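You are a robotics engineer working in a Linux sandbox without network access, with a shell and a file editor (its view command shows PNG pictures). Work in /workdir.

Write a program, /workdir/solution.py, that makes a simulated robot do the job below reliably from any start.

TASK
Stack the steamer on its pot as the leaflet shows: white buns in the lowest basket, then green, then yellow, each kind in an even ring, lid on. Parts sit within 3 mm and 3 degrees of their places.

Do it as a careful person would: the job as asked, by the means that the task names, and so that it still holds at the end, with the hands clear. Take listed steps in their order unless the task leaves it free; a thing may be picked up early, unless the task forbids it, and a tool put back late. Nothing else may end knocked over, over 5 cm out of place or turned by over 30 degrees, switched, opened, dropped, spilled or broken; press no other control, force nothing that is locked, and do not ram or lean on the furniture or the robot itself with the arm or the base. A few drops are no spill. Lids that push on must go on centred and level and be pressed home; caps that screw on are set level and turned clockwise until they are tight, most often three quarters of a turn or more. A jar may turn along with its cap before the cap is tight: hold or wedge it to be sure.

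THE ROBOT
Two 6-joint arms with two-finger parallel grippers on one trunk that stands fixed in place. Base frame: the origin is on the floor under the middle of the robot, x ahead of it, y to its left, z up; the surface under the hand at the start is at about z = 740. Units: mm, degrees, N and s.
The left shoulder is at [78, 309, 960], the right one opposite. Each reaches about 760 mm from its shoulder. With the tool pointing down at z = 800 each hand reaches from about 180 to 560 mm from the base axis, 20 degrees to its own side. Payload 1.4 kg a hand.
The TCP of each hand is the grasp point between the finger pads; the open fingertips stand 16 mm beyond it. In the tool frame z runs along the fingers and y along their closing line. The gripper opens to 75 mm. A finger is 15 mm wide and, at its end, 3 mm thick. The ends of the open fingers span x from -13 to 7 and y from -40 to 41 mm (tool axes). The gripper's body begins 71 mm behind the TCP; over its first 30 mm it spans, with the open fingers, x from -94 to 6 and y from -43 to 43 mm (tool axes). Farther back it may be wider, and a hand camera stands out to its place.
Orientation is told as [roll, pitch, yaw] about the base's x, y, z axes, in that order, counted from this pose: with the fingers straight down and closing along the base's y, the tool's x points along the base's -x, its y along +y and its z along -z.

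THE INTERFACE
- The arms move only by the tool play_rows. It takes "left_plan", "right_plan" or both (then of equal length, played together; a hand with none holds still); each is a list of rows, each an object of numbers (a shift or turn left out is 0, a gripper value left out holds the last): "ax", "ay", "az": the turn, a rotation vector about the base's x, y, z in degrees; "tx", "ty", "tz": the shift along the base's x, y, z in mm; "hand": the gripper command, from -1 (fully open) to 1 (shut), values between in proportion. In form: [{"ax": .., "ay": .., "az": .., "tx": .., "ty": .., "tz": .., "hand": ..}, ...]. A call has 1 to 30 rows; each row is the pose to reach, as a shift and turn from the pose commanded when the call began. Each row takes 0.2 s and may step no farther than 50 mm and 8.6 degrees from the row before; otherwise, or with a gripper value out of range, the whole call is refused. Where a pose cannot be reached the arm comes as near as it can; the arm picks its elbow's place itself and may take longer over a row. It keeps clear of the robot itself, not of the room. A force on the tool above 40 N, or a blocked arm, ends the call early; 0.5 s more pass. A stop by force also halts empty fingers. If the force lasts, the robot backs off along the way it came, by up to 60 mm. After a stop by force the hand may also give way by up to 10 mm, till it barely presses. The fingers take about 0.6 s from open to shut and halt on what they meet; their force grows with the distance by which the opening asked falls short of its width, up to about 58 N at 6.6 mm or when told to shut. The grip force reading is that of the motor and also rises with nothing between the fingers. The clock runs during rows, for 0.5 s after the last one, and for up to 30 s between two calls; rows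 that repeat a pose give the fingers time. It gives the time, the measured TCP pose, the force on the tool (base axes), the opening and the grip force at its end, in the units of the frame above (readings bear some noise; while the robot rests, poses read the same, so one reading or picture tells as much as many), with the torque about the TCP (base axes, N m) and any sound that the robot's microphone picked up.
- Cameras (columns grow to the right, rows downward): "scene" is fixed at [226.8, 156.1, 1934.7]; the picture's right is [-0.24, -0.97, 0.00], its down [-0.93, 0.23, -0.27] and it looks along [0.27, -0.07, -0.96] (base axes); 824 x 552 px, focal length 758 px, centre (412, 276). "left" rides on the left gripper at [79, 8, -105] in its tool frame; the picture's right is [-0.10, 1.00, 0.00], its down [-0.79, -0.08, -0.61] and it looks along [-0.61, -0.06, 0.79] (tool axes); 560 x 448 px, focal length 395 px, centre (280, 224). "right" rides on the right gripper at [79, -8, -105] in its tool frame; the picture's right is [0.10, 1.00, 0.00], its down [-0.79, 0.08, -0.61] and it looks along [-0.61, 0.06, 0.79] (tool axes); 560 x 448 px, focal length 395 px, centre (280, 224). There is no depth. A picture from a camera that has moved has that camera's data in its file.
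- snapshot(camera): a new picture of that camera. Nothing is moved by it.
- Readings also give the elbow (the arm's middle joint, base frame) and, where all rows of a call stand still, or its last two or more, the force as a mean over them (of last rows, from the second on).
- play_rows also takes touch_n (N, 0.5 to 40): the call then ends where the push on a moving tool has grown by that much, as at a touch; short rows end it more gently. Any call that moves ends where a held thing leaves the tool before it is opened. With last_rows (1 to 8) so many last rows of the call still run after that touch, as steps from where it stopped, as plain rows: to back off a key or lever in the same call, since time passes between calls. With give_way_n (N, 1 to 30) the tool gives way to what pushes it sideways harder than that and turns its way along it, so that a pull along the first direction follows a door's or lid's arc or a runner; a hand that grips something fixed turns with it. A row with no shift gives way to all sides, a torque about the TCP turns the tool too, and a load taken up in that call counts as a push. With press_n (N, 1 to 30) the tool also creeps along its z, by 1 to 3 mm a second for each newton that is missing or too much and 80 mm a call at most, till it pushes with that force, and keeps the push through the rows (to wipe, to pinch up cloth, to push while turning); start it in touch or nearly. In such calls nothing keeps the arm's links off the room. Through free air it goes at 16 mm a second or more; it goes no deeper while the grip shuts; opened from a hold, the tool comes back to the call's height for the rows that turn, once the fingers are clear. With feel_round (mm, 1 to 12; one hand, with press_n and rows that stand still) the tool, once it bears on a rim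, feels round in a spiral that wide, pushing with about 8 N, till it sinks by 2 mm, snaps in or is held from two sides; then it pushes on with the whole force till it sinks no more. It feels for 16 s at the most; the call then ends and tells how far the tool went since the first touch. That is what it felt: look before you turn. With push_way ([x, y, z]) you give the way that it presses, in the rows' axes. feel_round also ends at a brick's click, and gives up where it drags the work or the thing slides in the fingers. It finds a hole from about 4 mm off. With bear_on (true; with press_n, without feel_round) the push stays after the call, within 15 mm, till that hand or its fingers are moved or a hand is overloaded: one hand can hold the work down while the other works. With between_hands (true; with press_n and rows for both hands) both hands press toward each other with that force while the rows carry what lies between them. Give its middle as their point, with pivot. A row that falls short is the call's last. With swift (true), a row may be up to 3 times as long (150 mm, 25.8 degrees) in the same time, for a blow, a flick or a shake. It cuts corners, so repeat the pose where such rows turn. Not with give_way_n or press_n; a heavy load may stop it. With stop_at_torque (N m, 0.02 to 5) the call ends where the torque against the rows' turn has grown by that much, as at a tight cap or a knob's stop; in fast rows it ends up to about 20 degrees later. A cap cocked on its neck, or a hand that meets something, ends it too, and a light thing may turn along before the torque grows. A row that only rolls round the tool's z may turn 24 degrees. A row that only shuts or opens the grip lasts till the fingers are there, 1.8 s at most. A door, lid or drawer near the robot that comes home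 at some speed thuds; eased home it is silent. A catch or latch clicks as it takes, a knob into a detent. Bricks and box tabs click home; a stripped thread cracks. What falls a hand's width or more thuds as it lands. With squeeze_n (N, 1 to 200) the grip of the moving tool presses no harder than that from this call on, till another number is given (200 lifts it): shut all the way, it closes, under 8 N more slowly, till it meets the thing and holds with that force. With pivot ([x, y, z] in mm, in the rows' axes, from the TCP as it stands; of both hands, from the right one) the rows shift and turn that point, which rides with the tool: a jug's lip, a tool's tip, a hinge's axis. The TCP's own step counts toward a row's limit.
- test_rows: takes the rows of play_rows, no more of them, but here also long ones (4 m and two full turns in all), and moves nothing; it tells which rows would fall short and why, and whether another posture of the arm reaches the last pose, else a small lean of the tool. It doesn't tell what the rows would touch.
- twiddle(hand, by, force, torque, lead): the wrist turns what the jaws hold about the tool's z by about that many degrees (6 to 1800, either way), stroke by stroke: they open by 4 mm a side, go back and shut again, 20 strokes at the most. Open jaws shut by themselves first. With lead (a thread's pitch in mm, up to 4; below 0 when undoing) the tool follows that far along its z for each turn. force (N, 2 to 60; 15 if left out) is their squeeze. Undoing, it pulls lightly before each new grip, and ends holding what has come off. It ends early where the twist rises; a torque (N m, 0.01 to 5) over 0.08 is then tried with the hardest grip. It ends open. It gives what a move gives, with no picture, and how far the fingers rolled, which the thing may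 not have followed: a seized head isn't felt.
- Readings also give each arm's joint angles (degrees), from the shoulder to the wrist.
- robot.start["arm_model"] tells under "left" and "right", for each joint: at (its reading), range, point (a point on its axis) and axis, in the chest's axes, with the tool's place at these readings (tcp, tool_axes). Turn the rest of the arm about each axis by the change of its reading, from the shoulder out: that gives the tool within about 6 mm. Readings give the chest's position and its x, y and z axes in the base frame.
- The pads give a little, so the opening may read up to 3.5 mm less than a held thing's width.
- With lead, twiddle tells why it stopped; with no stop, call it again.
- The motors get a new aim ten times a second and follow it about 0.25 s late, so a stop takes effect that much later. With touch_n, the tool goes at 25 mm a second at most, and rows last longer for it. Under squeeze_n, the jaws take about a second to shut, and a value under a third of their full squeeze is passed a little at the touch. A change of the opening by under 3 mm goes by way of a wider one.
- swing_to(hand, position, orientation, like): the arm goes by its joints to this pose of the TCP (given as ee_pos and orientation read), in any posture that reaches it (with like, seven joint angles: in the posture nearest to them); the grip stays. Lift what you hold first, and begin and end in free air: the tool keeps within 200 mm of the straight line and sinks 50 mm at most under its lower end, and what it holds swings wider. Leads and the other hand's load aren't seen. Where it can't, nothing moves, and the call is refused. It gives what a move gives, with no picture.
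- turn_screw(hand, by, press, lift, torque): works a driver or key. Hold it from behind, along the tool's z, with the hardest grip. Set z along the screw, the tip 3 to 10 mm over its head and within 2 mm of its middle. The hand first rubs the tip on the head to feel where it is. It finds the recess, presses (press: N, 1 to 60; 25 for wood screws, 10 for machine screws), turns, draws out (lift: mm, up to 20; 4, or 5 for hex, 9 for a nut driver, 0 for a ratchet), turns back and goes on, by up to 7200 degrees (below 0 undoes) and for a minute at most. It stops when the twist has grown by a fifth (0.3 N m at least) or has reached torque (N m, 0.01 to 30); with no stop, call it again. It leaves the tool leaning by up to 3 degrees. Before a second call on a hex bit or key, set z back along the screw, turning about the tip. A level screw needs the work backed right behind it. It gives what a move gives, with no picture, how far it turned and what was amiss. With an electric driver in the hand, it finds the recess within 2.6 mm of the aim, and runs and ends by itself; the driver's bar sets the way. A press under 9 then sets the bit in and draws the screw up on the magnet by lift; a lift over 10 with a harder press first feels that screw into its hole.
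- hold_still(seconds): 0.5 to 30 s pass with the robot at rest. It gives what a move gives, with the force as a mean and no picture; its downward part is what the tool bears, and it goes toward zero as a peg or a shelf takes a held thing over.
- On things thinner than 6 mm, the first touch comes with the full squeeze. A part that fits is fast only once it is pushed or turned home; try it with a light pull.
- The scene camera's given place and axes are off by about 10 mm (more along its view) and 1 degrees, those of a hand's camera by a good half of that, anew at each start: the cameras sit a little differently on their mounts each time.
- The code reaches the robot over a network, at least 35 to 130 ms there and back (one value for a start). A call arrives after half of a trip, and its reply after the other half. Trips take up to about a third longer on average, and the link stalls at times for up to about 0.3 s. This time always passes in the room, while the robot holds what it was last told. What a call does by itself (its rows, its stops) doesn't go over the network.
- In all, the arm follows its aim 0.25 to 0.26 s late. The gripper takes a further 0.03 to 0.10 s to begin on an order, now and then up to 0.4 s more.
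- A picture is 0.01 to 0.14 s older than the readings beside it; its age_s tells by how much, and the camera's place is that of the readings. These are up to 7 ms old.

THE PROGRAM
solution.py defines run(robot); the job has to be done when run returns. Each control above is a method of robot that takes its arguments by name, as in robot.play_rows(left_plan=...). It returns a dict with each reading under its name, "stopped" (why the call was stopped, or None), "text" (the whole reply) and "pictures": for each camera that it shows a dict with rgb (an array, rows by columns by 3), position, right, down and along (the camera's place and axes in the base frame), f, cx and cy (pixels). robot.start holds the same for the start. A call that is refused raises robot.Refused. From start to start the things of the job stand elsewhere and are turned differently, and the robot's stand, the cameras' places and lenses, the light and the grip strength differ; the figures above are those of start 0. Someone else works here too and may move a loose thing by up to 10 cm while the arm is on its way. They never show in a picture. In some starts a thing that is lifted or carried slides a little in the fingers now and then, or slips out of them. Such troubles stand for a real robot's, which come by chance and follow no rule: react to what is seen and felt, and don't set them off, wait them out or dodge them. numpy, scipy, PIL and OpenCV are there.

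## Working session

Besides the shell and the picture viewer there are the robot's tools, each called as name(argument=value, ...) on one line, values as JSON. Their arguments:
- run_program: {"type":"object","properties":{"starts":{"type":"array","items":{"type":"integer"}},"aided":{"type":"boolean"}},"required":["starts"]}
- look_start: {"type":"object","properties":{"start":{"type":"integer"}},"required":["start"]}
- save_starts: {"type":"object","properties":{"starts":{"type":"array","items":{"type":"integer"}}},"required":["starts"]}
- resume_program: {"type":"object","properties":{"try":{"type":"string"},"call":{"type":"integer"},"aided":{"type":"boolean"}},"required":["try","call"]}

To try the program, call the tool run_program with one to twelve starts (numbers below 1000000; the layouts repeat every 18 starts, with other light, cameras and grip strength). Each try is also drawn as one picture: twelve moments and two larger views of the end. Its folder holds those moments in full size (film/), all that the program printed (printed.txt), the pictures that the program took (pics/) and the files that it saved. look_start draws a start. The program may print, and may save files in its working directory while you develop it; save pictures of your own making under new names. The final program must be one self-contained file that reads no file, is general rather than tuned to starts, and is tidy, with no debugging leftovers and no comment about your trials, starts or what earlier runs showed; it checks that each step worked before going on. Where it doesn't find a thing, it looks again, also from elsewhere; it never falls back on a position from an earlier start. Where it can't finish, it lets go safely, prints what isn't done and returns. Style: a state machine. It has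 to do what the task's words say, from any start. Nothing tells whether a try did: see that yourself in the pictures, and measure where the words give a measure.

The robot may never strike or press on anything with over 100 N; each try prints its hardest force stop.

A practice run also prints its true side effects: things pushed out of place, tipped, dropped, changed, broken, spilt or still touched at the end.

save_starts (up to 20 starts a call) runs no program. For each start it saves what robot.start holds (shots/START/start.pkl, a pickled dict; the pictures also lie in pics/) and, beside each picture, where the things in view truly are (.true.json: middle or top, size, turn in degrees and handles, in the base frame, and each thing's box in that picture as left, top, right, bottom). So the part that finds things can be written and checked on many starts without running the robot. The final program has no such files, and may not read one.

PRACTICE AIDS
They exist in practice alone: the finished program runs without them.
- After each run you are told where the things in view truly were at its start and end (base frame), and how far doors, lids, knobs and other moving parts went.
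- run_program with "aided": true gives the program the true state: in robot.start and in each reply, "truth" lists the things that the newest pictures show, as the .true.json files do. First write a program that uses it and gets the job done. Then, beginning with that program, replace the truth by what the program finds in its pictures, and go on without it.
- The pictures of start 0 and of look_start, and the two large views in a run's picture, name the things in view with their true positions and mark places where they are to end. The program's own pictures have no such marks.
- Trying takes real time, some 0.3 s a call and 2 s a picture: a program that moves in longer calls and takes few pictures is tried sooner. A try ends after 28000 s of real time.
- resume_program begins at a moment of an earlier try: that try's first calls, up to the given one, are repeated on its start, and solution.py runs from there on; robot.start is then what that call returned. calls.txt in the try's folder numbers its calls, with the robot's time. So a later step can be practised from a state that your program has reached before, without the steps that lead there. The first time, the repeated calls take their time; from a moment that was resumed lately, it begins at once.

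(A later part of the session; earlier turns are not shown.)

run_program(starts=[54,55,57,59,60,61,62,65,66,67,69,70], aided=true)

```text
start 54: the program ran to its end; ended at 1279 s after 749 calls; force stops 0; side effects: none; picture: runs/016_start54/film.png
truly, at the start (base frame, mm): steamer pot middle [513.0, 140.0, 777.0], turned -90.0 degrees; bamboo basket middle [406.0, 350.0, 771.0], turned -91.0 degrees; pork bun middle [643.0, -217.0, 754.0], turned -123.0 degrees; pork bun middle [343.0, 110.0, 754.0], turned 163.0 degrees; pork bun middle [439.0, -22.0, 758.0], turned 69.0 degrees; pork bun middle [407.0, -235.0, 758.0], turned -134.0 degrees; pork bun middle [362.0, -3.0, 758.0], turned -137.0 degrees; bamboo basket middle [408.0, 516.0, 771.0], turned -66.0 degrees; spinach bun middle [352.0, -319.0, 754.0], turned -174.0 degrees; spinach bun middle [596.0, -298.0, 754.0], turned -58.0 degrees; spinach bun middle [523.0, -358.0, 754.0], turned -78.0 degrees; spinach bun middle [405.0, -158.0, 758.0], turned -32.0 degrees; spinach bun middle [563.0, -130.0, 758.0], turned 91.0 degrees; bamboo basket middle [572.0, 347.0, 771.0], turned -41.0 degrees; open dumpling middle [652.0, -33.0, 755.0], turned 96.0 degrees; open dumpling middle [346.0, 184.0, 755.0], turned -29.0 degrees
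truly, at the end (base frame, mm): steamer pot middle [513.0, 140.0, 777.0], turned -90.0 degrees; bamboo basket middle [513.0, 140.0, 882.0], turned -90.0 degrees; bamboo basket middle [513.0, 139.0, 929.0], turned -90.0 degrees; bamboo lid middle [513.0, 139.0, 975.0], turned -91.0 degrees; parts tray middle [490.0, 431.0, 746.0], turned -91.0 degrees
The steamer is stacked and filled.

start 55: the program ran to its end; ended at 1067 s after 656 calls; force stops 0; side effects: none; picture: runs/016_start55/film.png
truly, at the start (base frame, mm): steamer pot middle [384.0, 192.0, 777.0], turned 90.0 degrees; bamboo basket middle [307.0, 395.0, 771.0], turned -91.0 degrees; pork bun middle [337.0, 29.0, 758.0], turned -152.0 degrees; pork bun middle [213.0, -268.0, 754.0], turned -31.0 degrees; pork bun middle [558.0, -129.0, 754.0], turned 106.0 degrees; pork bun middle [400.0, -97.0, 758.0], turned -100.0 degrees; pork bun middle [197.0, -159.0, 754.0], turned 17.0 degrees; bamboo basket middle [308.0, 561.0, 771.0], turned -66.0 degrees; spinach bun middle [276.0, 49.0, 758.0], turned -128.0 degrees; spinach bun middle [222.0, 143.0, 754.0], turned 134.0 degrees; spinach bun middle [322.0, -67.0, 758.0], turned -85.0 degrees; spinach bun middle [257.0, -12.0, 758.0], turned 121.0 degrees; spinach bun middle [254.0, -99.0, 758.0], turned 178.0 degrees; bamboo basket middle [473.0, 393.0, 771.0], turned -41.0 degrees; open dumpling middle [331.0, -261.0, 755.0], turned -27.0 degrees; open dumpling middle [437.0, -179.0, 759.0], turned 44.0 degrees
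truly, at the end (base frame, mm): steamer pot middle [384.0, 192.0, 777.0], turned 90.0 degrees; bamboo basket middle [385.0, 192.0, 835.0], turned -90.0 degrees; bamboo basket middle [385.0, 193.0, 882.0], turned -90.0 degrees; bamboo basket middle [385.0, 193.0, 929.0], turned -90.0 degrees; bamboo lid middle [386.0, 194.0, 975.0], turned -90.0 degrees; parts tray middle [390.0, 477.0, 746.0], turned -91.0 degrees
The steamer is stacked and filled.

start 57: the program ran to its end; ended at 1188 s after 715 calls; force stops 0; side effects: none; picture: runs/016_start57/film.png
truly, at the start (base frame, mm): steamer pot middle [463.0, 90.0, 777.0], turned -90.0 degrees; bamboo basket middle [346.0, 301.0, 771.0], turned -87.0 degrees; pork bun middle [398.0, -53.0, 758.0], turned 103.0 degrees; pork bun middle [591.0, -166.0, 754.0], turned -160.0 degrees; pork bun middle [430.0, -301.0, 758.0], turned 70.0 degrees; pork bun middle [256.0, -98.0, 754.0], turned 32.0 degrees; pork bun middle [311.0, 151.0, 754.0], turned -96.0 degrees; bamboo basket middle [337.0, 467.0, 771.0], turned -62.0 degrees; spinach bun middle [328.0, -234.0, 758.0], turned 6.0 degrees; spinach bun middle [602.0, -251.0, 754.0], turned -104.0 degrees; spinach bun middle [290.0, 40.0, 754.0], turned -89.0 degrees; spinach bun middle [546.0, -268.0, 758.0], turned 162.0 degrees; spinach bun middle [488.0, -219.0, 758.0], turned -165.0 degrees; bamboo basket middle [512.0, 310.0, 771.0], turned -37.0 degrees; open dumpling middle [413.0, -203.0, 759.0], turned -3.0 degrees; open dumpling middle [526.0, -51.0, 759.0], turned -30.0 degrees
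truly, at the end (base frame, mm): steamer pot middle [463.0, 90.0, 777.0], turned -90.0 degrees; bamboo basket middle [462.0, 89.0, 835.0], turned -90.0 degrees; bamboo basket middle [463.0, 90.0, 882.0], turned -91.0 degrees; bamboo basket middle [462.0, 90.0, 929.0], turned -90.0 degrees; bamboo lid middle [461.0, 89.0, 975.0], turned -91.0 degrees; parts tray middle [425.0, 388.0, 746.0], turned -87.0 degrees; parts tray middle [423.0, -171.0, 746.0], turned -90.0 degrees
The steamer is stacked and filled.

start 59: the program ran to its end; ended at 1594 s after 955 calls; force stops 0; side effects: none; picture: runs/016_start59/film.png
truly, at the start (base frame, mm): steamer pot middle [483.0, 32.0, 777.0], turned -91.0 degrees; bamboo basket middle [406.0, 223.0, 771.0], turned -85.0 degrees; pork bun middle [328.0, -53.0, 754.0], turned -73.0 degrees; pork bun middle [583.0, -248.0, 758.0], turned 61.0 degrees; pork bun middle [332.0, -407.0, 754.0], turned 124.0 degrees; pork bun middle [594.0, -165.0, 758.0], turned -30.0 degrees; pork bun middle [440.0, -332.0, 758.0], turned 32.0 degrees; bamboo basket middle [392.0, 388.0, 771.0], turned -60.0 degrees; spinach bun middle [498.0, -390.0, 754.0], turned 98.0 degrees; spinach bun middle [297.0, -295.0, 754.0], turned 178.0 degrees; spinach bun middle [325.0, 20.0, 754.0], turned -90.0 degrees; spinach bun middle [603.0, -334.0, 758.0], turned 108.0 degrees; spinach bun middle [360.0, -311.0, 758.0], turned 174.0 degrees; bamboo basket middle [571.0, 237.0, 771.0], turned -35.0 degrees; open dumpling middle [412.0, -410.0, 755.0], turned -64.0 degrees; open dumpling middle [383.0, -259.0, 759.0], turned 146.0 degrees
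truly, at the end (base frame, mm): steamer pot middle [485.0, 32.0, 777.0], turned -90.0 degrees; bamboo basket middle [484.0, 32.0, 835.0], turned -91.0 degrees; bamboo lid middle [483.0, 33.0, 975.0], turned -91.0 degrees; parts tray middle [481.0, 312.0, 746.0], turned -85.0 degrees; parts tray middle [473.0, -221.0, 746.0], turned -90.0 degrees
The steamer is stacked and filled.

start 60: the program ran to its end; ended at 1142 s after 647 calls; force stops 0; side effects: none; picture: runs/016_start60/film.png
truly, at the start (base frame, mm): steamer pot middle [513.0, 240.0, 777.0], turned -90.0 degrees; bamboo basket middle [395.0, 458.0, 771.0], turned -92.0 degrees; pork bun middle [396.0, 11.0, 758.0], turned -1.0 degrees; pork bun middle [301.0, -97.0, 754.0], turned -89.0 degrees; pork bun middle [338.0, 315.0, 754.0], turned 52.0 degrees; pork bun middle [300.0, -157.0, 754.0], turned -65.0 degrees; pork bun middle [336.0, 238.0, 754.0], turned -85.0 degrees; bamboo basket middle [400.0, 624.0, 771.0], turned -67.0 degrees; spinach bun middle [400.0, -43.0, 758.0], turned 147.0 degrees; spinach bun middle [436.0, -212.0, 754.0], turned -11.0 degrees; spinach bun middle [602.0, 95.0, 758.0], turned -156.0 degrees; spinach bun middle [571.0, -137.0, 758.0], turned -171.0 degrees; spinach bun middle [379.0, -253.0, 754.0], turned 152.0 degrees; bamboo basket middle [561.0, 453.0, 771.0], turned -42.0 degrees; open dumpling middle [555.0, 12.0, 759.0], turned -93.0 degrees; open dumpling middle [652.0, -29.0, 755.0], turned 36.0 degrees
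truly, at the end (base frame, mm): steamer pot middle [513.0, 240.0, 777.0], turned -90.0 degrees; bamboo basket middle [514.0, 240.0, 835.0], turned -91.0 degrees; bamboo basket middle [514.0, 241.0, 882.0], turned -90.0 degrees; bamboo basket middle [514.0, 240.0, 929.0], turned -90.0 degrees; bamboo lid middle [513.0, 239.0, 975.0], turned -90.0 degrees; parts tray middle [480.0, 539.0, 746.0], turned -92.0 degrees
The steamer is stacked and filled.

start 61: the program ran to its end; ended at 1245 s after 744 calls; force stops 0; side effects: none; picture: runs/016_start61/film.png
truly, at the start (base frame, mm): steamer pot middle [553.0, 183.0, 777.0], turned -88.0 degrees; bamboo basket middle [457.0, 385.0, 771.0], turned -90.0 degrees; pork bun middle [390.0, 191.0, 754.0], turned -165.0 degrees; pork bun middle [581.0, -263.0, 754.0], turned -159.0 degrees; pork bun middle [569.0, -155.0, 758.0], turned -161.0 degrees; pork bun middle [488.0, -118.0, 758.0], turned -89.0 degrees; pork bun middle [640.0, 36.0, 758.0], turned -81.0 degrees; bamboo basket middle [457.0, 551.0, 771.0], turned -65.0 degrees; spinach bun middle [410.0, -98.0, 758.0], turned 133.0 degrees; spinach bun middle [376.0, -251.0, 754.0], turned -143.0 degrees; spinach bun middle [455.0, -283.0, 754.0], turned 147.0 degrees; spinach bun middle [701.0, -150.0, 754.0], turned 177.0 degrees; spinach bun middle [638.0, -149.0, 758.0], turned -147.0 degrees; bamboo basket middle [623.0, 385.0, 771.0], turned -40.0 degrees; open dumpling middle [653.0, -24.0, 759.0], turned -121.0 degrees; open dumpling middle [344.0, -57.0, 755.0], turned 164.0 degrees
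truly, at the end (base frame, mm): steamer pot middle [553.0, 183.0, 777.0], turned -88.0 degrees; bamboo basket middle [554.0, 182.0, 835.0], turned -88.0 degrees; bamboo basket middle [554.0, 182.0, 882.0], turned -87.0 degrees; bamboo basket middle [555.0, 181.0, 929.0], turned -88.0 degrees; bamboo lid middle [555.0, 181.0, 975.0], turned -88.0 degrees; parts tray middle [540.0, 468.0, 746.0], turned -90.0 degrees
The steamer is stacked and filled.

start 62: the program ran to its end; ended at 1027 s after 616 calls; force stops 0; side effects: none; picture: runs/016_start62/film.png
truly, at the start (base frame, mm): steamer pot middle [398.0, 232.0, 777.0], turned -89.0 degrees; bamboo basket middle [294.0, 448.0, 771.0], turned -88.0 degrees; pork bun middle [316.0, -188.0, 754.0], turned 127.0 degrees; pork bun middle [473.0, -90.0, 758.0], turned 121.0 degrees; pork bun middle [321.0, 1.0, 758.0], turned -170.0 degrees; pork bun middle [376.0, -151.0, 758.0], turned 149.0 degrees; bamboo basket middle [288.0, 614.0, 771.0], turned -63.0 degrees; spinach bun middle [205.0, 96.0, 754.0], turned -145.0 degrees; spinach bun middle [552.0, 46.0, 754.0], turned 156.0 degrees; spinach bun middle [345.0, -52.0, 758.0], turned 18.0 degrees; spinach bun middle [329.0, 108.0, 758.0], turned 134.0 degrees; bamboo basket middle [460.0, 454.0, 771.0], turned -38.0 degrees; open dumpling middle [246.0, -147.0, 759.0], turned -166.0 degrees; open dumpling middle [230.0, 222.0, 755.0], turned 164.0 degrees; open dumpling middle [556.0, -24.0, 755.0], turned -40.0 degrees; open dumpling middle [274.0, -74.0, 759.0], turned -70.0 degrees
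truly, at the end (base frame, mm): steamer pot middle [398.0, 232.0, 777.0], turned -89.0 degrees; bamboo basket middle [398.0, 231.0, 835.0], turned -90.0 degrees; bamboo basket middle [398.0, 230.0, 882.0], turned -89.0 degrees; bamboo basket middle [398.0, 230.0, 929.0], turned -89.0 degrees; bamboo lid middle [398.0, 232.0, 975.0], turned -90.0 degrees; parts tray middle [374.0, 534.0, 746.0], turned -88.0 degrees
The steamer is stacked and filled.

start 65: the program ran to its end; ended at 979 s after 595 calls; force stops 0; side effects: none; picture: runs/016_start65/film.png
truly, at the start (base frame, mm): steamer pot middle [463.0, 190.0, 777.0], turned -90.0 degrees; bamboo basket middle [357.0, 385.0, 771.0], turned -90.0 degrees; pork bun middle [427.0, -151.0, 758.0], turned -14.0 degrees; pork bun middle [308.0, 133.0, 754.0], turned 103.0 degrees; pork bun middle [464.0, -262.0, 754.0], turned 2.0 degrees; pork bun middle [596.0, -8.0, 754.0], turned -20.0 degrees; pork bun middle [487.0, -38.0, 758.0], turned -2.0 degrees; bamboo basket middle [357.0, 551.0, 771.0], turned -65.0 degrees; spinach bun middle [286.0, 223.0, 754.0], turned -112.0 degrees; spinach bun middle [507.0, -92.0, 758.0], turned 88.0 degrees; spinach bun middle [365.0, -100.0, 758.0], turned -8.0 degrees; spinach bun middle [484.0, -179.0, 758.0], turned -111.0 degrees; spinach bun middle [546.0, 56.0, 758.0], turned -33.0 degrees; bamboo basket middle [523.0, 385.0, 771.0], turned -40.0 degrees; open dumpling middle [596.0, -178.0, 755.0], turned -107.0 degrees; open dumpling middle [454.0, 13.0, 759.0], turned 2.0 degrees
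truly, at the end (base frame, mm): steamer pot middle [463.0, 190.0, 777.0], turned -90.0 degrees; bamboo basket middle [463.0, 189.0, 835.0], turned -91.0 degrees; bamboo basket middle [462.0, 190.0, 882.0], turned -91.0 degrees; bamboo basket middle [463.0, 189.0, 929.0], turned -91.0 degrees; bamboo lid middle [462.0, 188.0, 975.0], turned -91.0 degrees; parts tray middle [440.0, 468.0, 746.0], turned -90.0 degrees
The steamer is stacked and filled.

start 66: the program ran to its end; ended at 1306 s after 783 calls; force stops 0; side effects: none; picture: runs/016_start66/film.png
truly, at the start (base frame, mm): steamer pot middle [513.0, 90.0, 777.0], turned -90.0 degrees; bamboo basket middle [406.0, 293.0, 771.0], turned -87.0 degrees; pork bun middle [380.0, -275.0, 758.0], turned -78.0 degrees; pork bun middle [454.0, -359.0, 754.0], turned -21.0 degrees; pork bun middle [354.0, 30.0, 754.0], turned 155.0 degrees; pork bun middle [282.0, -105.0, 754.0], turned -115.0 degrees; pork bun middle [598.0, -104.0, 758.0], turned 83.0 degrees; bamboo basket middle [398.0, 459.0, 771.0], turned -62.0 degrees; spinach bun middle [422.0, -101.0, 758.0], turned 76.0 degrees; spinach bun middle [539.0, -286.0, 758.0], turned -73.0 degrees; spinach bun middle [282.0, 123.0, 754.0], turned -153.0 degrees; spinach bun middle [553.0, -41.0, 758.0], turned -5.0 degrees; spinach bun middle [488.0, -76.0, 758.0], turned 179.0 degrees; bamboo basket middle [572.0, 301.0, 771.0], turned -37.0 degrees; open dumpling middle [296.0, 31.0, 755.0], turned -123.0 degrees; open dumpling middle [465.0, -271.0, 759.0], turned 59.0 degrees
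truly, at the end (base frame, mm): steamer pot middle [513.0, 90.0, 777.0], turned -90.0 degrees; bamboo basket middle [513.0, 89.0, 835.0], turned -90.0 degrees; bamboo basket middle [513.0, 88.0, 882.0], turned -91.0 degrees; bamboo basket middle [512.0, 88.0, 929.0], turned -90.0 degrees; bamboo lid middle [513.0, 87.0, 975.0], turned -90.0 degrees; parts tray middle [485.0, 380.0, 746.0], turned -87.0 degrees; parts tray middle [473.0, -171.0, 746.0], turned -90.0 degrees
The steamer is stacked and filled.

start 67: the program ran to its end; ended at 1110 s after 701 calls; force stops 0; side effects: none; picture: runs/016_start67/film.png
truly, at the start (base frame, mm): steamer pot middle [463.0, 240.0, 777.0], turned -90.0 degrees; bamboo basket middle [341.0, 457.0, 771.0], turned -95.0 degrees; pork bun middle [326.0, -29.0, 758.0], turned -49.0 degrees; pork bun middle [321.0, -212.0, 754.0], turned -62.0 degrees; pork bun middle [469.0, 14.0, 758.0], turned -3.0 degrees; pork bun middle [551.0, -68.0, 758.0], turned 151.0 degrees; pork bun middle [287.0, 262.0, 754.0], turned 102.0 degrees; bamboo basket middle [357.0, 623.0, 771.0], turned -70.0 degrees; spinach bun middle [449.0, -142.0, 758.0], turned 165.0 degrees; spinach bun middle [379.0, -86.0, 758.0], turned 168.0 degrees; spinach bun middle [331.0, 70.0, 758.0], turned 12.0 degrees; spinach bun middle [469.0, -36.0, 758.0], turned -172.0 degrees; spinach bun middle [509.0, -239.0, 754.0], turned 163.0 degrees; bamboo basket middle [506.0, 442.0, 771.0], turned -45.0 degrees; open dumpling middle [287.0, 179.0, 755.0], turned -55.0 degrees; open dumpling middle [435.0, 79.0, 759.0], turned -34.0 degrees
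truly, at the end (base frame, mm): steamer pot middle [463.0, 240.0, 777.0], turned -90.0 degrees; bamboo basket middle [463.0, 239.0, 835.0], turned -92.0 degrees; bamboo basket middle [462.0, 238.0, 882.0], turned -92.0 degrees; bamboo basket middle [464.0, 238.0, 929.0], turned -92.0 degrees; bamboo lid middle [464.0, 237.0, 975.0], turned -92.0 degrees; parts tray middle [431.0, 532.0, 746.0], turned -95.0 degrees
The steamer is stacked and filled.

start 69: the program ran to its end; ended at 1350 s after 819 calls; force stops 0; side effects: none; picture: runs/016_start69/film.png
truly, at the start (base frame, mm): steamer pot middle [513.0, 190.0, 777.0], turned -90.0 degrees; bamboo basket middle [395.0, 403.0, 771.0], turned -89.0 degrees; pork bun middle [589.0, -64.0, 758.0], turned -44.0 degrees; pork bun middle [601.0, -158.0, 758.0], turned 102.0 degrees; pork bun middle [332.0, 140.0, 754.0], turned -43.0 degrees; pork bun middle [517.0, -116.0, 758.0], turned -54.0 degrees; pork bun middle [588.0, 55.0, 758.0], turned 16.0 degrees; bamboo basket middle [392.0, 569.0, 771.0], turned -64.0 degrees; spinach bun middle [528.0, -254.0, 754.0], turned -179.0 degrees; spinach bun middle [419.0, -65.0, 758.0], turned -144.0 degrees; spinach bun middle [663.0, -132.0, 754.0], turned 101.0 degrees; spinach bun middle [282.0, 9.0, 754.0], turned 51.0 degrees; spinach bun middle [297.0, -139.0, 754.0], turned 81.0 degrees; bamboo basket middle [560.0, 405.0, 771.0], turned -39.0 degrees; open dumpling middle [410.0, 11.0, 759.0], turned 65.0 degrees; open dumpling middle [342.0, 211.0, 755.0], turned -68.0 degrees
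truly, at the end (base frame, mm): steamer pot middle [513.0, 190.0, 777.0], turned -90.0 degrees; bamboo basket middle [513.0, 190.0, 835.0], turned -91.0 degrees; bamboo basket middle [513.0, 190.0, 882.0], turned -91.0 degrees; bamboo basket middle [513.0, 190.0, 929.0], turned -92.0 degrees; bamboo lid middle [513.0, 189.0, 975.0], turned -91.0 degrees; parts tray middle [476.0, 487.0, 746.0], turned -89.0 degrees
The steamer is stacked and filled.

start 70: the program ran to its end; ended at 2375 s after 1385 calls; force stops 0; side effects: none; picture: runs/016_start70/film.png
truly, at the start (base frame, mm): steamer pot middle [513.0, 90.0, 777.0], turned -90.0 degrees; bamboo basket middle [384.0, 291.0, 771.0], turned -89.0 degrees; pork bun middle [435.0, -129.0, 758.0], turned -42.0 degrees; pork bun middle [340.0, -361.0, 754.0], turned -142.0 degrees; pork bun middle [506.0, -100.0, 758.0], turned -113.0 degrees; pork bun middle [444.0, -281.0, 758.0], turned -91.0 degrees; pork bun middle [649.0, -90.0, 754.0], turned 169.0 degrees; bamboo basket middle [383.0, 457.0, 771.0], turned -64.0 degrees; spinach bun middle [328.0, 83.0, 754.0], turned -56.0 degrees; spinach bun middle [540.0, -452.0, 754.0], turned 148.0 degrees; spinach bun middle [387.0, -278.0, 758.0], turned 44.0 degrees; spinach bun middle [751.0, -192.0, 754.0], turned -45.0 degrees; spinach bun middle [561.0, -54.0, 758.0], turned -87.0 degrees; bamboo basket middle [550.0, 292.0, 771.0], turned -39.0 degrees; open dumpling middle [651.0, -327.0, 755.0], turned -126.0 degrees; open dumpling middle [545.0, -212.0, 759.0], turned -65.0 degrees
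truly, at the end (base frame, mm): steamer pot middle [513.0, 90.0, 777.0], turned -90.0 degrees; bamboo basket middle [513.0, 91.0, 835.0], turned -93.0 degrees; bamboo basket middle [513.0, 92.0, 882.0], turned -94.0 degrees; spinach bun middle [485.0, 115.0, 880.0], turned -53.0 degrees; spinach bun middle [525.0, 54.0, 880.0], turned -122.0 degrees; spinach bun middle [482.0, 70.0, 880.0], turned -2.0 degrees; spinach bun middle [552.0, 89.0, 880.0], turned 101.0 degrees; spinach bun middle [528.0, 126.0, 880.0], turned -30.0 degrees; bamboo basket middle [513.0, 94.0, 929.0], turned -95.0 degrees; open dumpling middle [651.0, -327.0, 755.0], turned -126.0 degrees; open dumpling middle [515.0, 130.0, 928.0], turned 96.0 degrees; open dumpling middle [480.0, 97.0, 928.0], turned 121.0 degrees; open dumpling middle [549.0, 127.0, 928.0], turned 66.0 degrees; bamboo lid middle [549.0, 458.0, 770.0], turned -89.0 degrees; parts tray middle [467.0, 375.0, 746.0], turned -89.0 degrees; parts tray middle [473.0, -171.0, 746.0], turned -90.0 degrees
Not done: the yellow buns, the lid. Last trouble: the next part is not found or cannot be gripped.
```

```bash
cd /workdir; python3 dev/place.py $(for s in 54 55 57 59 60 61 62 65 66 67 69 70; do echo 016_start$s; done) | cut -c1-260 | head -70
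```

```text
016_start54
80 w [-36.  10.  -0.] err fw 0.3 side -0.5 z -0.8 | shift fw -0.5 side -0.3 z -1.9 | hold [-0.7  0.   7.5] fit-hold [ 1.5  0.2 -2.1] [0.95, 0.66] w 32.4
99 w [ 9. 10. -7.] err fw -0.1 side -0.3 z -1.1 | shift fw -0.3 side 0.4 z -1.4 | hold [ 0.7 -0.8  8.5] fit-hold [ 1.9  0.3 -1.2] [0.84, 0.66] w 31.5
123 w [63. 45.  0.] err fw 1.8 side -0.4 z -0.3 | shift fw -0.3 side -0.0 z 0.0 | hold [ 2.1 -0.   5.3] fit-hold [ 0.3 -0.1 -0.8] [0.89, 0.68] w 33.0
143 w [59. 40.  1.] err fw -0.7 side -0.9 z -0.1 | shift fw 0.2 side -0.5 z 0.0 | hold [-0.6  0.   5.5] fit-hold [ 1.6  0.1 -0.9] [0.91, 0.62] w 32.1
162 w [57. 45.  0.] err fw 0.5 side -0.8 z -1.0 | shift fw 0.4 side -0.6 z -0.5 | hold [0.3 0.  5.9] fit-hold [ 0.6  0.4 -0.2] [0.68, 0.66] w 32.1
185 w [-60.  40.  -0.] err fw -0.3 side 0.1 z -0.8 | shift fw -0.7 side -0.6 z -1.2 | hold [-0.1 -0.   5.9] fit-hold [ 2.8 -0.4  0.3] [0.82, 0.68] w 31.7
216 w [42. 26. -0.] err fw 157.4 side 38.3 z 74.0 | shift fw 0.1 side -0.5 z 0.0 | hold [ 3.9 -0.   7.3] fit-hold [-7.3  0.  -2.1] [0.66, 0.62] w 31.7
236 w [ 0. 35.  0.] err fw 1.3 side 1.0 z -0.6 | shift fw 0.7 side -0.1 z -0.1 | hold [0.1 0.  6.6] fit-hold [ 0.4  0.1 -1. ] [0.87, 0.68] w 32.5
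291 g [-48.   0.   8.] err fw 0.4 side 0.0 z -1.8 | shift fw 0.3 side 0.4 z -0.1 | hold [-0.4  0.8 11.9] fit-hold [0.2 0.  0.1] [0.92, 0.68] w 32.0
315 g [42. 15. -0.] err fw 188.8 side 71.7 z 120.3 | shift fw -0.2 side 0.1 z 0.0 | hold [-1.1 -0.   5.7] fit-hold [ 2.7 -0.2 -2.8] [1.0, 0.61] w 32.2
333 g [18. 10. -7.] err fw 2.2 side -0.1 z -0.7 | shift fw 1.2 side -1.6 z 1.2 | hold [-1.5 -0.7  6.9] fit-hold [ 0.6  0.2 -1.1] [0.89, 0.62] w 31.6
357 g [18. 10. -7.] err fw -0.0 side -0.9 z -1.7 | shift fw 0.3 side 0.1 z -0.3 | hold [-0.7 -0.7  8.2] fit-hold [ 2.3  0.1 -1.9] [0.81, 0.66] w 32.2
385 g [51. 53.  0.] err fw 2.8 side 0.5 z -1.3 | shift fw 0.7 side 0.7 z -0.8 | hold [ 0.6 -0.   6.8] fit-hold [1.1 0.2 0. ] [0.92, 0.68] w 32.1
407 g [-84.   0.   7.] err fw 0.0 side -1.0 z -0.1 | shift fw 0.0 side 0.4 z 2.3 | hold [0.2 0.7 9.9] fit-hold [ 2.2  0.1 -0.7] [0.95, 0.7] w 31.7
445 g [42.  5.  0.] err fw 155.9 side 37.4 z 119.6 | shift fw 0.2 side -0.2 z -0.7 | hold [-1.5  0.   5.2] fit-hold [ 1.3 -0.1 -0.9] [0.97, 0.61] w 31.8
464 g [-60.  40.   0.] err fw 2.0 side -1.0 z -0.7 | shift fw 0.2 side 0.3 z -0.3 | hold [-0.2  0.   6.1] fit-hold [ 0.2  0.2 -0.2] [0.83, 0.64] w 32.2
486 g [15. 10. -7.] err fw 0.8 side 0.4 z -0.3 | shift fw 0.1 side -0.0 z -0.2 | hold [ 0.1 -0.7  9.3] fit-hold [ 2.   0.2 -2.1] [1.0, 0.66] w 31.8
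514 g [12. -0. -0.] err fw 117.4 side 112.4 z 119.6 | shift fw 0.3 side -0.1 z -0.7 | hold [0.2 0.  5.3] fit-hold [ 0.8 -0.1 -0.4] [1.0, 0.62] w 32.4
531 g [-0. 35.  0.] err fw 1.2 side 0.2 z -1.6 | shift fw -0.6 side 0.6 z -1.5 | hold [-0.1  0.   6.8] fit-hold [ 0.5  0.4 -0.6] [0.86, 0.66] w 31.8
586 y [ 0. 20.  0.] err fw 0.7 side -0.7 z -0.7 | shift fw -0.3 side 0.1 z -0.8 | hold [ 1.5  0.  11.4] fit-hold [-2.1 -0.5  1.8] [0.74, 0.61] w 30.2
614 y [57. 55. -0.] err fw -5.1 side 0.5 z -1.5 | shift fw 0.1 side -0.4 z 0.2 | hold [ 3.8 -0.1  8.1] fit-hold [ 2.6 -0.2 -3.1] [0.73, 0.59] w 29.3
633 y [46. 45. -1.] err fw 1.0 side -0.0 z -1.0 | shift fw -0.0 side -0.4 z -0.7 | hold [ 6.  -0.   8.9] fit-hold [-0.4  0.   0.3] [0.69, 0.62] w 29.2
656 y [-75.  35.   0.] err fw -0.7 side -0.5 z -0.9 | shift fw 0.1 side -0.1 z 0.1 | hold [ 4.1  0.  10.1] fit-hold [-0.4  0.4  0.7] [0.8, 0.64] w 30.0
675 y [ 0. 30. -0.] err fw 0.9 side -0.4 z -0.9 | shift fw -0.1 side -0.5 z 0.1 | hold [ 2.7 -0.  10.2] fit-hold [-1.1 -0.3  1.1] [0.7, 0.59] w 29.7
708 y [-60.  45.   0.] err fw 0.1 side -0.9 z -1.6 | shift fw -0.6 side -0.2 z -0.4 | hold [3.9 0.  8.8] fit-hold [-0.2  0.   1.3] [0.88, 0.59] w 29.7
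016_start55
95 w [-27. -16.  -7.] err fw 0.5 side 1.0 z -2.5 | shift fw 0.4 side -0.5 z 2.0 | hold [ 1.2 -0.7 10.4] fit-hold [ 1.   0.2 -1.3] [0.86, 0.66] w 32.1
117 w [-36.  -0.  -0.] err fw -0.4 side -0.8 z -0.3 | shift fw -0.1 side 0.2 z 0.0 | hold [-0.9 -0.   5. ] fit-hold [ 0.8  0.2 -1.6] [0.88, 0.61] w 31.8
151 w [-105.   40.   -7.] err fw 0.7 side -1.3 z -1.0 | shift fw -0.7 side -1.7 z -0.6 | hold [ 2.6 -0.6  8.9] fit-hold [ 0.5  0.  -1.2] [0.9, 0.7] w 32.1
172 w [57.  5.  8.] err fw 1.0 side 0.9 z -0.6 | shift fw -0.3 side 0.1 z -0.2 | hold [0.9 0.8 8. ] fit-hold [ 1.1 -0.1 -0.9] [0.86, 0.66] w 31.4
196 w [63. 40. -0.] err fw 0.9 side 0.6 z -0.6 | shift fw -1.1 side -0.9 z 0.1 | hold [ 0.6 -0.   6.5] fit-hold [ 0.9  0.  -0.8] [0.81, 0.66] w 31.7
228 w [ 81. -10.   0.] err fw 2.0 side 0.3 z -1.4 | shift fw -0.1 side 0.1 z -0.1 | hold [0.1 0.  7.8] fit-hold [-2.1  0.1 -1. ] [0.84, 0.66] w 32.5
250 w [-62.  40.  -8.] err fw 0.5 side -1.3 z -0.5 | shift fw 0.1 side 0.3 z -0.6 | hold [ 2.6 -0.6  7.5] fit-hold [ 1.   0.1 -0.7] [0.79, 0.7] w 31.6
270 w [-63.  40.  -7.] err fw 0.4 side -0.8 z -0.6 | shift fw 0.0 side 0.0 z 0.0 | hold [ 2.3 -0.6  8.4] fit-hold [ 0.5  0.2 -1. ] [0.82, 0.71] w 32.2
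304 w [ 3. 35.  0.] err fw 1.4 side 0.7 z -1.0 | shift fw -1.6 side 0.3 z -0.6 | hold [-1.  0.  6.] fit-hold [ 0.1  0.4 -0.6] [0.82, 0.61] w 31.6
374 g [-36.  -0.  -0.] err fw -0.1 side 0.4 z -0.7 | shift fw 0.8 side 0.4 z -0.3 | hold [0.5 0.  3.8] fit-hold [ 1.   0.2 -0.9] [0.89, 0.62] w 32.6
396 g [12. -5.  0.] err fw 0.3 side 0.6 z -0.8 | shift fw -0.6 side -0.3 z -0.5 | hold [0.3 0.  5.3] fit-hold [ 0.4  0.1 -1.8] [0.86, 0.62] w 32.5
416 g [-84.  -5.   0.] err fw -0.1 side -0.8 z -1.1 | shift fw -0.2 side -0.1 z -1.5 | hold [0.9 0.  5.9] fit-hold [ 0.1 -0.  -1.5] [0.94, 0.62] w 32.5
435 g [ 81. -10.   0.] err fw 0.8 side 0.3 z -1.1 | shift fw 0.2 side -0.1 z -0.1 | hold [-0.3  0.   6.4] fit-hold [ 0.1  0.2 -1.1] [0.91, 0.62] w 32.1
459 g [-123.  -10.    7.] err fw 0.5 side -1.3 z -1.1 | shift fw -1.0 side 0.3 z 0.0 | hold [-0.5  0.7 10.7] fit-hold [-0.6  0.1 -1. ] [0.84, 0.66] w 31.9
521 y [ 0. 25. -0.] err fw 0.2 side 0.5 z -0.4 | shift fw 0.2 side 0.1 z 0.1 | hold [ 3.6 -0.  12.8] fit-hold [ 0.7 -0.3 -0.5] [0.55, 0.64] w 29.2
545 y [57. 45.  1.] err fw -0.1 side -0.4 z -0.0 | shift fw 0.3 side -1.1 z 0.2 | hold [3.5 0.  7. ] fit-hold [0.  0.1 0.3] [0.76, 0.59] w 30.1
569 y [-78.  40.  -0.] err fw -1.1 side 0.1 z -0.9 | shift fw -0.1 side 0.1 z -0.7 | hold [ 2.3 -0.   8.9] fit-hold [-1.7  0.2  0.4] [0.72, 0.57] w 30.5
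592 y [-144.  -35.   -0.] err fw -101.7 side -125.1 z 168.5 | shift fw -0.3 side -0.1 z 0.1 | hold [-1.4 -0.  11.6] fit-hold [ 0.3 -0.2  1.1] [0.4, 0.61] w 30.1
610 y [ 0. 30. -0.] err fw 0.4 side 0.9 z -0.2 | shift fw 0.2 side 0.2 z -0.7 | hold [ 3.3 -0.  11.2] fit-hold [-1.1  0.6  0. ] [0.74, 0.62] w 30.1
016_start57
116 w [-36.  10.   0.] err fw 0.7 side -0.6 z -0.8 | shift fw -0.0 side 0.7 z 0.2 | hold [-1.5  0.   5.4] fit-hold [ 1.4  0.2 -1.2] [0.94, 0.64] w 32.3
137 w [ 6. -5. -7.] err fw -0.4 side -0.6 z -0.6 | shift fw -0.3 side 0.3 z -1.5 | hold [ 0.2 -0.7  8.3] fit-hold [ 0.8  0.  -1.2] [1.0, 0.68] w 31.8
156 w [-90.  10.   7.] err fw 0.6 side -0.1 z -0.9 | shift fw 0.4 side 0.4 z -0.1 | hold [-0.7  0.7  8.3] fit-hold [ 1.3  0.2 -1. ] [0.92, 0.68] w 31.9
177 w [42. 10. -0.] err fw 169.9 side 21.3 z 74.5 | shift fw 0.1 side 0.1 z 0.0 | hold [-0.1 -0.   5.9] fit-hold [ 2.4  0.  -1. ] [0.94, 0.64] w 32.1
195 w [-63.  40.   0.] err fw -0.0 side -0.0 z -0.9 | shift fw -0.2 side 0.2 z -0.4 | hold [0.6 0.  7.1] fit-hold [ 1.2  0.1 -0.1] [0.81, 0.66] w 31.6
217 w [42. 25. -0.] err fw 169.3 side 21.1 z 73.5 | shift fw -0.1 side -0.2 z 0.0 | hold [-0.6 -0.   5.5] fit-hold [-0.2 -0.1  0.7] [0.76, 0.66] w 32.1
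236 w [-1. 35.  0.] err fw 1.0 side 1.2 z 0.0 | shift fw 0.5 side -0.2 z 0.7 | hold [-1.6  0.   6.3] fit-hold [ 0.8 -0.3 -1.1] [0.81, 0.64] w 32.0
289 g [-39.  10.   0.] err fw 0.9 side -1.3 z -0.9 | shift fw 0.1 side -0.2 z 0.0 | hold [-1.5  0.   6.2] fit-hold [ 0.9  0.2 -1.1] [1.0, 0.62] w 32.1
311 g [42.  5. -1.] err fw 17.9 side -225.6 z -0.9 | shift fw -0.2 side -0.1 z -0.5 | hold [-1.4 -0.   6.8] fit-hold [ 1.  -0.1 -1.3] [0.97, 0.64] w 32.3
342 g [ 6. 11. -7.] err fw 2.2 side -1.5 z -2.2 | shift fw -1.5 side 1.0 z -3.6 | hold [ 1.2 -0.7 11.4] fit-hold [0.9 0.5 0.6] [0.9, 0.71] w 32.1
362 g [ 6. 10. -7.] err fw 0.3 side -0.3 z -0.2 | shift fw 0.1 side -0.1 z 0.0 | hold [ 0.5 -0.7  8.2] fit-hold [ 1.6  0.2 -1.5] [0.97, 0.66] w 31.6
395 g [48. 53. -0.] err fw 0.1 side -1.0 z -0.9 | shift fw 0.0 side 0.0 z -0.1 | hold [-0.3 -0.   5.1] fit-hold [ 1.2  0.3 -1.2] [0.86, 0.62] w 32.5
420 g [42. 10. -0.] err fw 169.3 side 22.9 z 120.7 | shift fw -0.3 side -0.1 z -0.2 | hold [-2.9 -0.   4.2] fit-hold [ 0.5 -0.2 -0.8] [1.03, 0.62] w 32.0
439 g [-66.  41.  -0.] err fw 1.3 side -0.5 z -0.6 | shift fw 0.1 side 0.2 z 0.2 | hold [ 1.2 -0.   6.1] fit-hold [0.5 0.2 0. ] [0.84, 0.68] w 31.9
462 g [ 6.  5. -7.] err fw 0.3 side -0.3 z -0.5 | shift fw 1.0 side -0.3 z 1.9 | hold [-0.2 -0.7  8.9] fit-hold [ 2.3  0.2 -1.5] [0.82, 0.68] w 31.9
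486 g [42. 25. -0.] err fw 169.2 side 21.9 z 120.5 | shift fw -0.3 side -0.0 z -0.9 | hold [-1.3 -0.   6.8] fit-hold [-0.7  0.1 -0.1] [0.89, 0.64] w 32.2
505 g [-3. 35. -0.] err fw 2.0 side -0.1 z -0.3 | shift fw 0.3 side -0.2 z 0.3 | hold [-0.1 -0.   6.7] fit-hold [ 0.2  0.1 -0.2] [0.89, 0.66] w 32.5
526 g [-6. 40. -7.] err fw 1.0 side 0.1 z -0.3 | shift fw 1.0 side -0.3 z 0.5 | hold [ 2.3 -0.5  8.3] fit-hold [ 0.8  0.  -0.6] [0.9, 0.71] w 32.0
578 y [-3. 19. -0.] err fw 0.1 side -0.1 z -0.3 | shift fw 0.0 side -0.4 z 0.1 | hold [ 0.2 -0.   9.9] fit-hold [-1.5  0.2 -0.3] [0.71, 0.55] w 30.6
605 y [45. 45. -0.] err fw -0.0 side -0.3 z -0.1 | shift fw 0.1 side -0.1 z 0.3 | hold [ 3.5 -0.   8.2] fit-hold [-0.1 -0.2  0.7] [0.76, 0.59] w 29.9
634 y [-81.  40.  -0.] err fw -0.5 side -0.1 z 0.2 | shift fw -0.4 side 0.1 z 0.1 | hold [ 2.5 -0.   7. ] fit-hold [-1.9 -0.3  0.2] [0.71, 0.55] w 30.2
657 y [48. 25.  0.] err fw 184.0 side -25.5 z 167.0 | shift fw 0.3 side 0.6 z 0.3 | hold [ 1.3  0.  10.5] fit-hold [-0.1  0.5  1. ] [0.76, 0.59] w 30.0
676 y [-0. 30.  0.] err fw 0.7 side 0.2 z -1.1 | shift fw 0.1 side -0.4 z 1.0 | hold [ 2.8 -0.  10.4] fit-hold [-0.3 -0.4  0.7] [0.7, 0.59] w 29.9Traceback (most recent call last):
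  File "/workdir/dev/place.py", line 28, in <module>
    print(call,kind[0],tool,'err fw %.1f side %.1f z %.1f'%(d@fw,d@sidew,d[2]),'| shift fw %.1f side %.1f z %.1f'%((rel-held)@fw,(rel-held)@sidew,(rel-held)[2]),'| hold',hn[:3],'fit-hold',hn[3:6]-hn[:3],hn[6:].round(2).tolist(),'w',re.search(r' w (\S+)',gr).group(1))
    ~~~~~^^^^^^^^^^^^^^^^^^^^^^^^^^^^^^^^^^^^^^^^^^^^^^^^^^^^^^^^^^^^^^^^^^^^^^^^^^^^^^^^^^^^^^^^^^^^^^^^^^^^^^^^^^^^^^^^^^^^^^^^^^^^^^^^^^^^^^^^^^^^^^^^^^^^^^^^^^^^^^^^^^^^^^^^^^^^^^^^^^^^^^^^^^^^^^^^^^^^^^^^^^^^^^^^^^^^^^^^^^^^^^^^^^^^^^^^^^^^^^^^^^^^^^^^^^^^^^^^^^
BrokenPipeError: [Errno 32] Broken pipe
```

```bash
cd /workdir; for s in 54 55 57 59 60 61 62 65 66 67 69 70; do echo "== $s takes $(grep -c CHOSEN runs/016_start$s/debug.txt)"; grep -h "TROUBLE\|CUT\|SOUND\|STATE search\|STATE inspect\|STATE find_stack" runs/016_start$s/debug.txt | sed -E 's/^\[([0-9]+) [^]]*\]/\1/; s/TROUBLE //; s/STATE //' | cut -c1-60 | tr '\n' ';' | cut -c1-1300; echo; done; cat dev/place.py
```

```text
== 54 takes 32

== 55 takes 24
23 search;204 inspect;284 a bun was not where it had been seen ;

== 57 takes 28
58 the part does not sit true on the stack ;

== 59 takes 36
200 a bun was not where it had been seen ;601 the part does not sit true on the stack ;647 a bun was not where it had been seen ;920 the part does not sit true on the stack ;

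== 60 takes 21
23 search;160 a bun was not where it had been seen ;281 inspect;

== 61 takes 28
134 a bun was not where it had been seen ;

== 62 takes 23
72 a bun was not where it had been seen ;82 a bun was not where it had been seen ;182 inspect;

== 65 takes 22
71 a bun was not where it had been seen ;

== 66 takes 28
700 CUT left stopped in row 10 (left hand): the held thing l;701 the arm was stopped on its way ;702 search;745 the part does not sit true on the stack ;

== 67 takes 23
23 search;567 inspect;

== 69 takes 30

== 70 takes 48
461 a bun was not where it had been seen ;691 the next part is not found or cannot be gripped ;692 search;871 the part does not get down to its place ;896 the part does not get down to its place ;918 the part does not get down to its place ;940 the part does not get down to its place ;967 the part does not get down to its place ;993 the part does not get down to its place ;1021 the part does not get down to its place ;1043 the part does not get down to its place ;1068 CUT lag 33.13927921395112 False;1069 the part does not get down to its place ;1099 CUT lag 34.617342019457126 False;1100 the part does not get down to its place ;1126 the part does not get down to its place ;1159 the part does not get down to its place ;1186 the part does not get down to its place ;1210 the part does not get down to its place ;1235 the part does not get down to its place ;1260 the part does not get down to its place ;1327 the next part is not found or cannot be gripped ;1328 search;1331 the next part is not found or cannot be gripped ;1332 search;1357 the next part is not found or cannot be gripped ;1358 search;1383 the next part is not found or cannot be gripped ;

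"""python3 dev/place.py run... : bun placements: where it ended against where the hand believed it held it"""
import sys; sys.path.insert(0,'/workdir/dev')
from show import *
import re
np.set_printoptions(precision=1,suppress=True,linewidth=200)
def nums(s): return np.array([float(x) for x in re.findall(r'-?\d+\.?\d*',s)])
for run in sys.argv[1:]:
    F='runs/'+run; VV=unpickle(F+'/views.pkl'); L=open(F+'/debug.txt').read().splitlines()
    print(run)
    hold=None
    for i,l in enumerate(L):
        if ' CHOSEN' in l: chosen=l; hold=None
        if '  hold white' in l or '  hold green' in l or '  hold yellow' in l: hold=l
        if ' gripped ' in l: gr=l
        if ' set down ' in l: sd=l
        if ' released ' in l and 'basket' not in chosen and 'lid' not in chosen:
            call=int(l[1:].split()[0]); kind=chosen.split('CHOSEN')[1].split()[1]
            held=nums(sd.split('held')[1]); rel=nums(l.split('held')[1]); tool=nums(re.search(r'\((.*?)\)',sd).group(1))
            nxt=[V for V in VV if V['call']>call]
            if len(nxt)<2: continue
            T=[t for t in nxt[1]['things'] if t[0]==kind]
            if not T: continue
            t=min(T,key=lambda t:np.linalg.norm(t[1]-held))
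            R=tool_axes(*tool); d=t[1]-held
            fw=heading(tool[0]); sidew=np.cross(UP,fw)
            h=hold.split('hold')[1] if hold else ''
            hn=nums(h)
            print(call,kind[0],tool,'err fw %.1f side %.1f z %.1f'%(d@fw,d@sidew,d[2]),'| shift fw %.1f side %.1f z %.1f'%((rel-held)@fw,(rel-held)@sidew,(rel-held)[2]),'| hold',hn[:3],'fit-hold',hn[3:6]-hn[:3],hn[6:].round(2).tolist(),'w',re.search(r' w (\S+)',gr).group(1))
```

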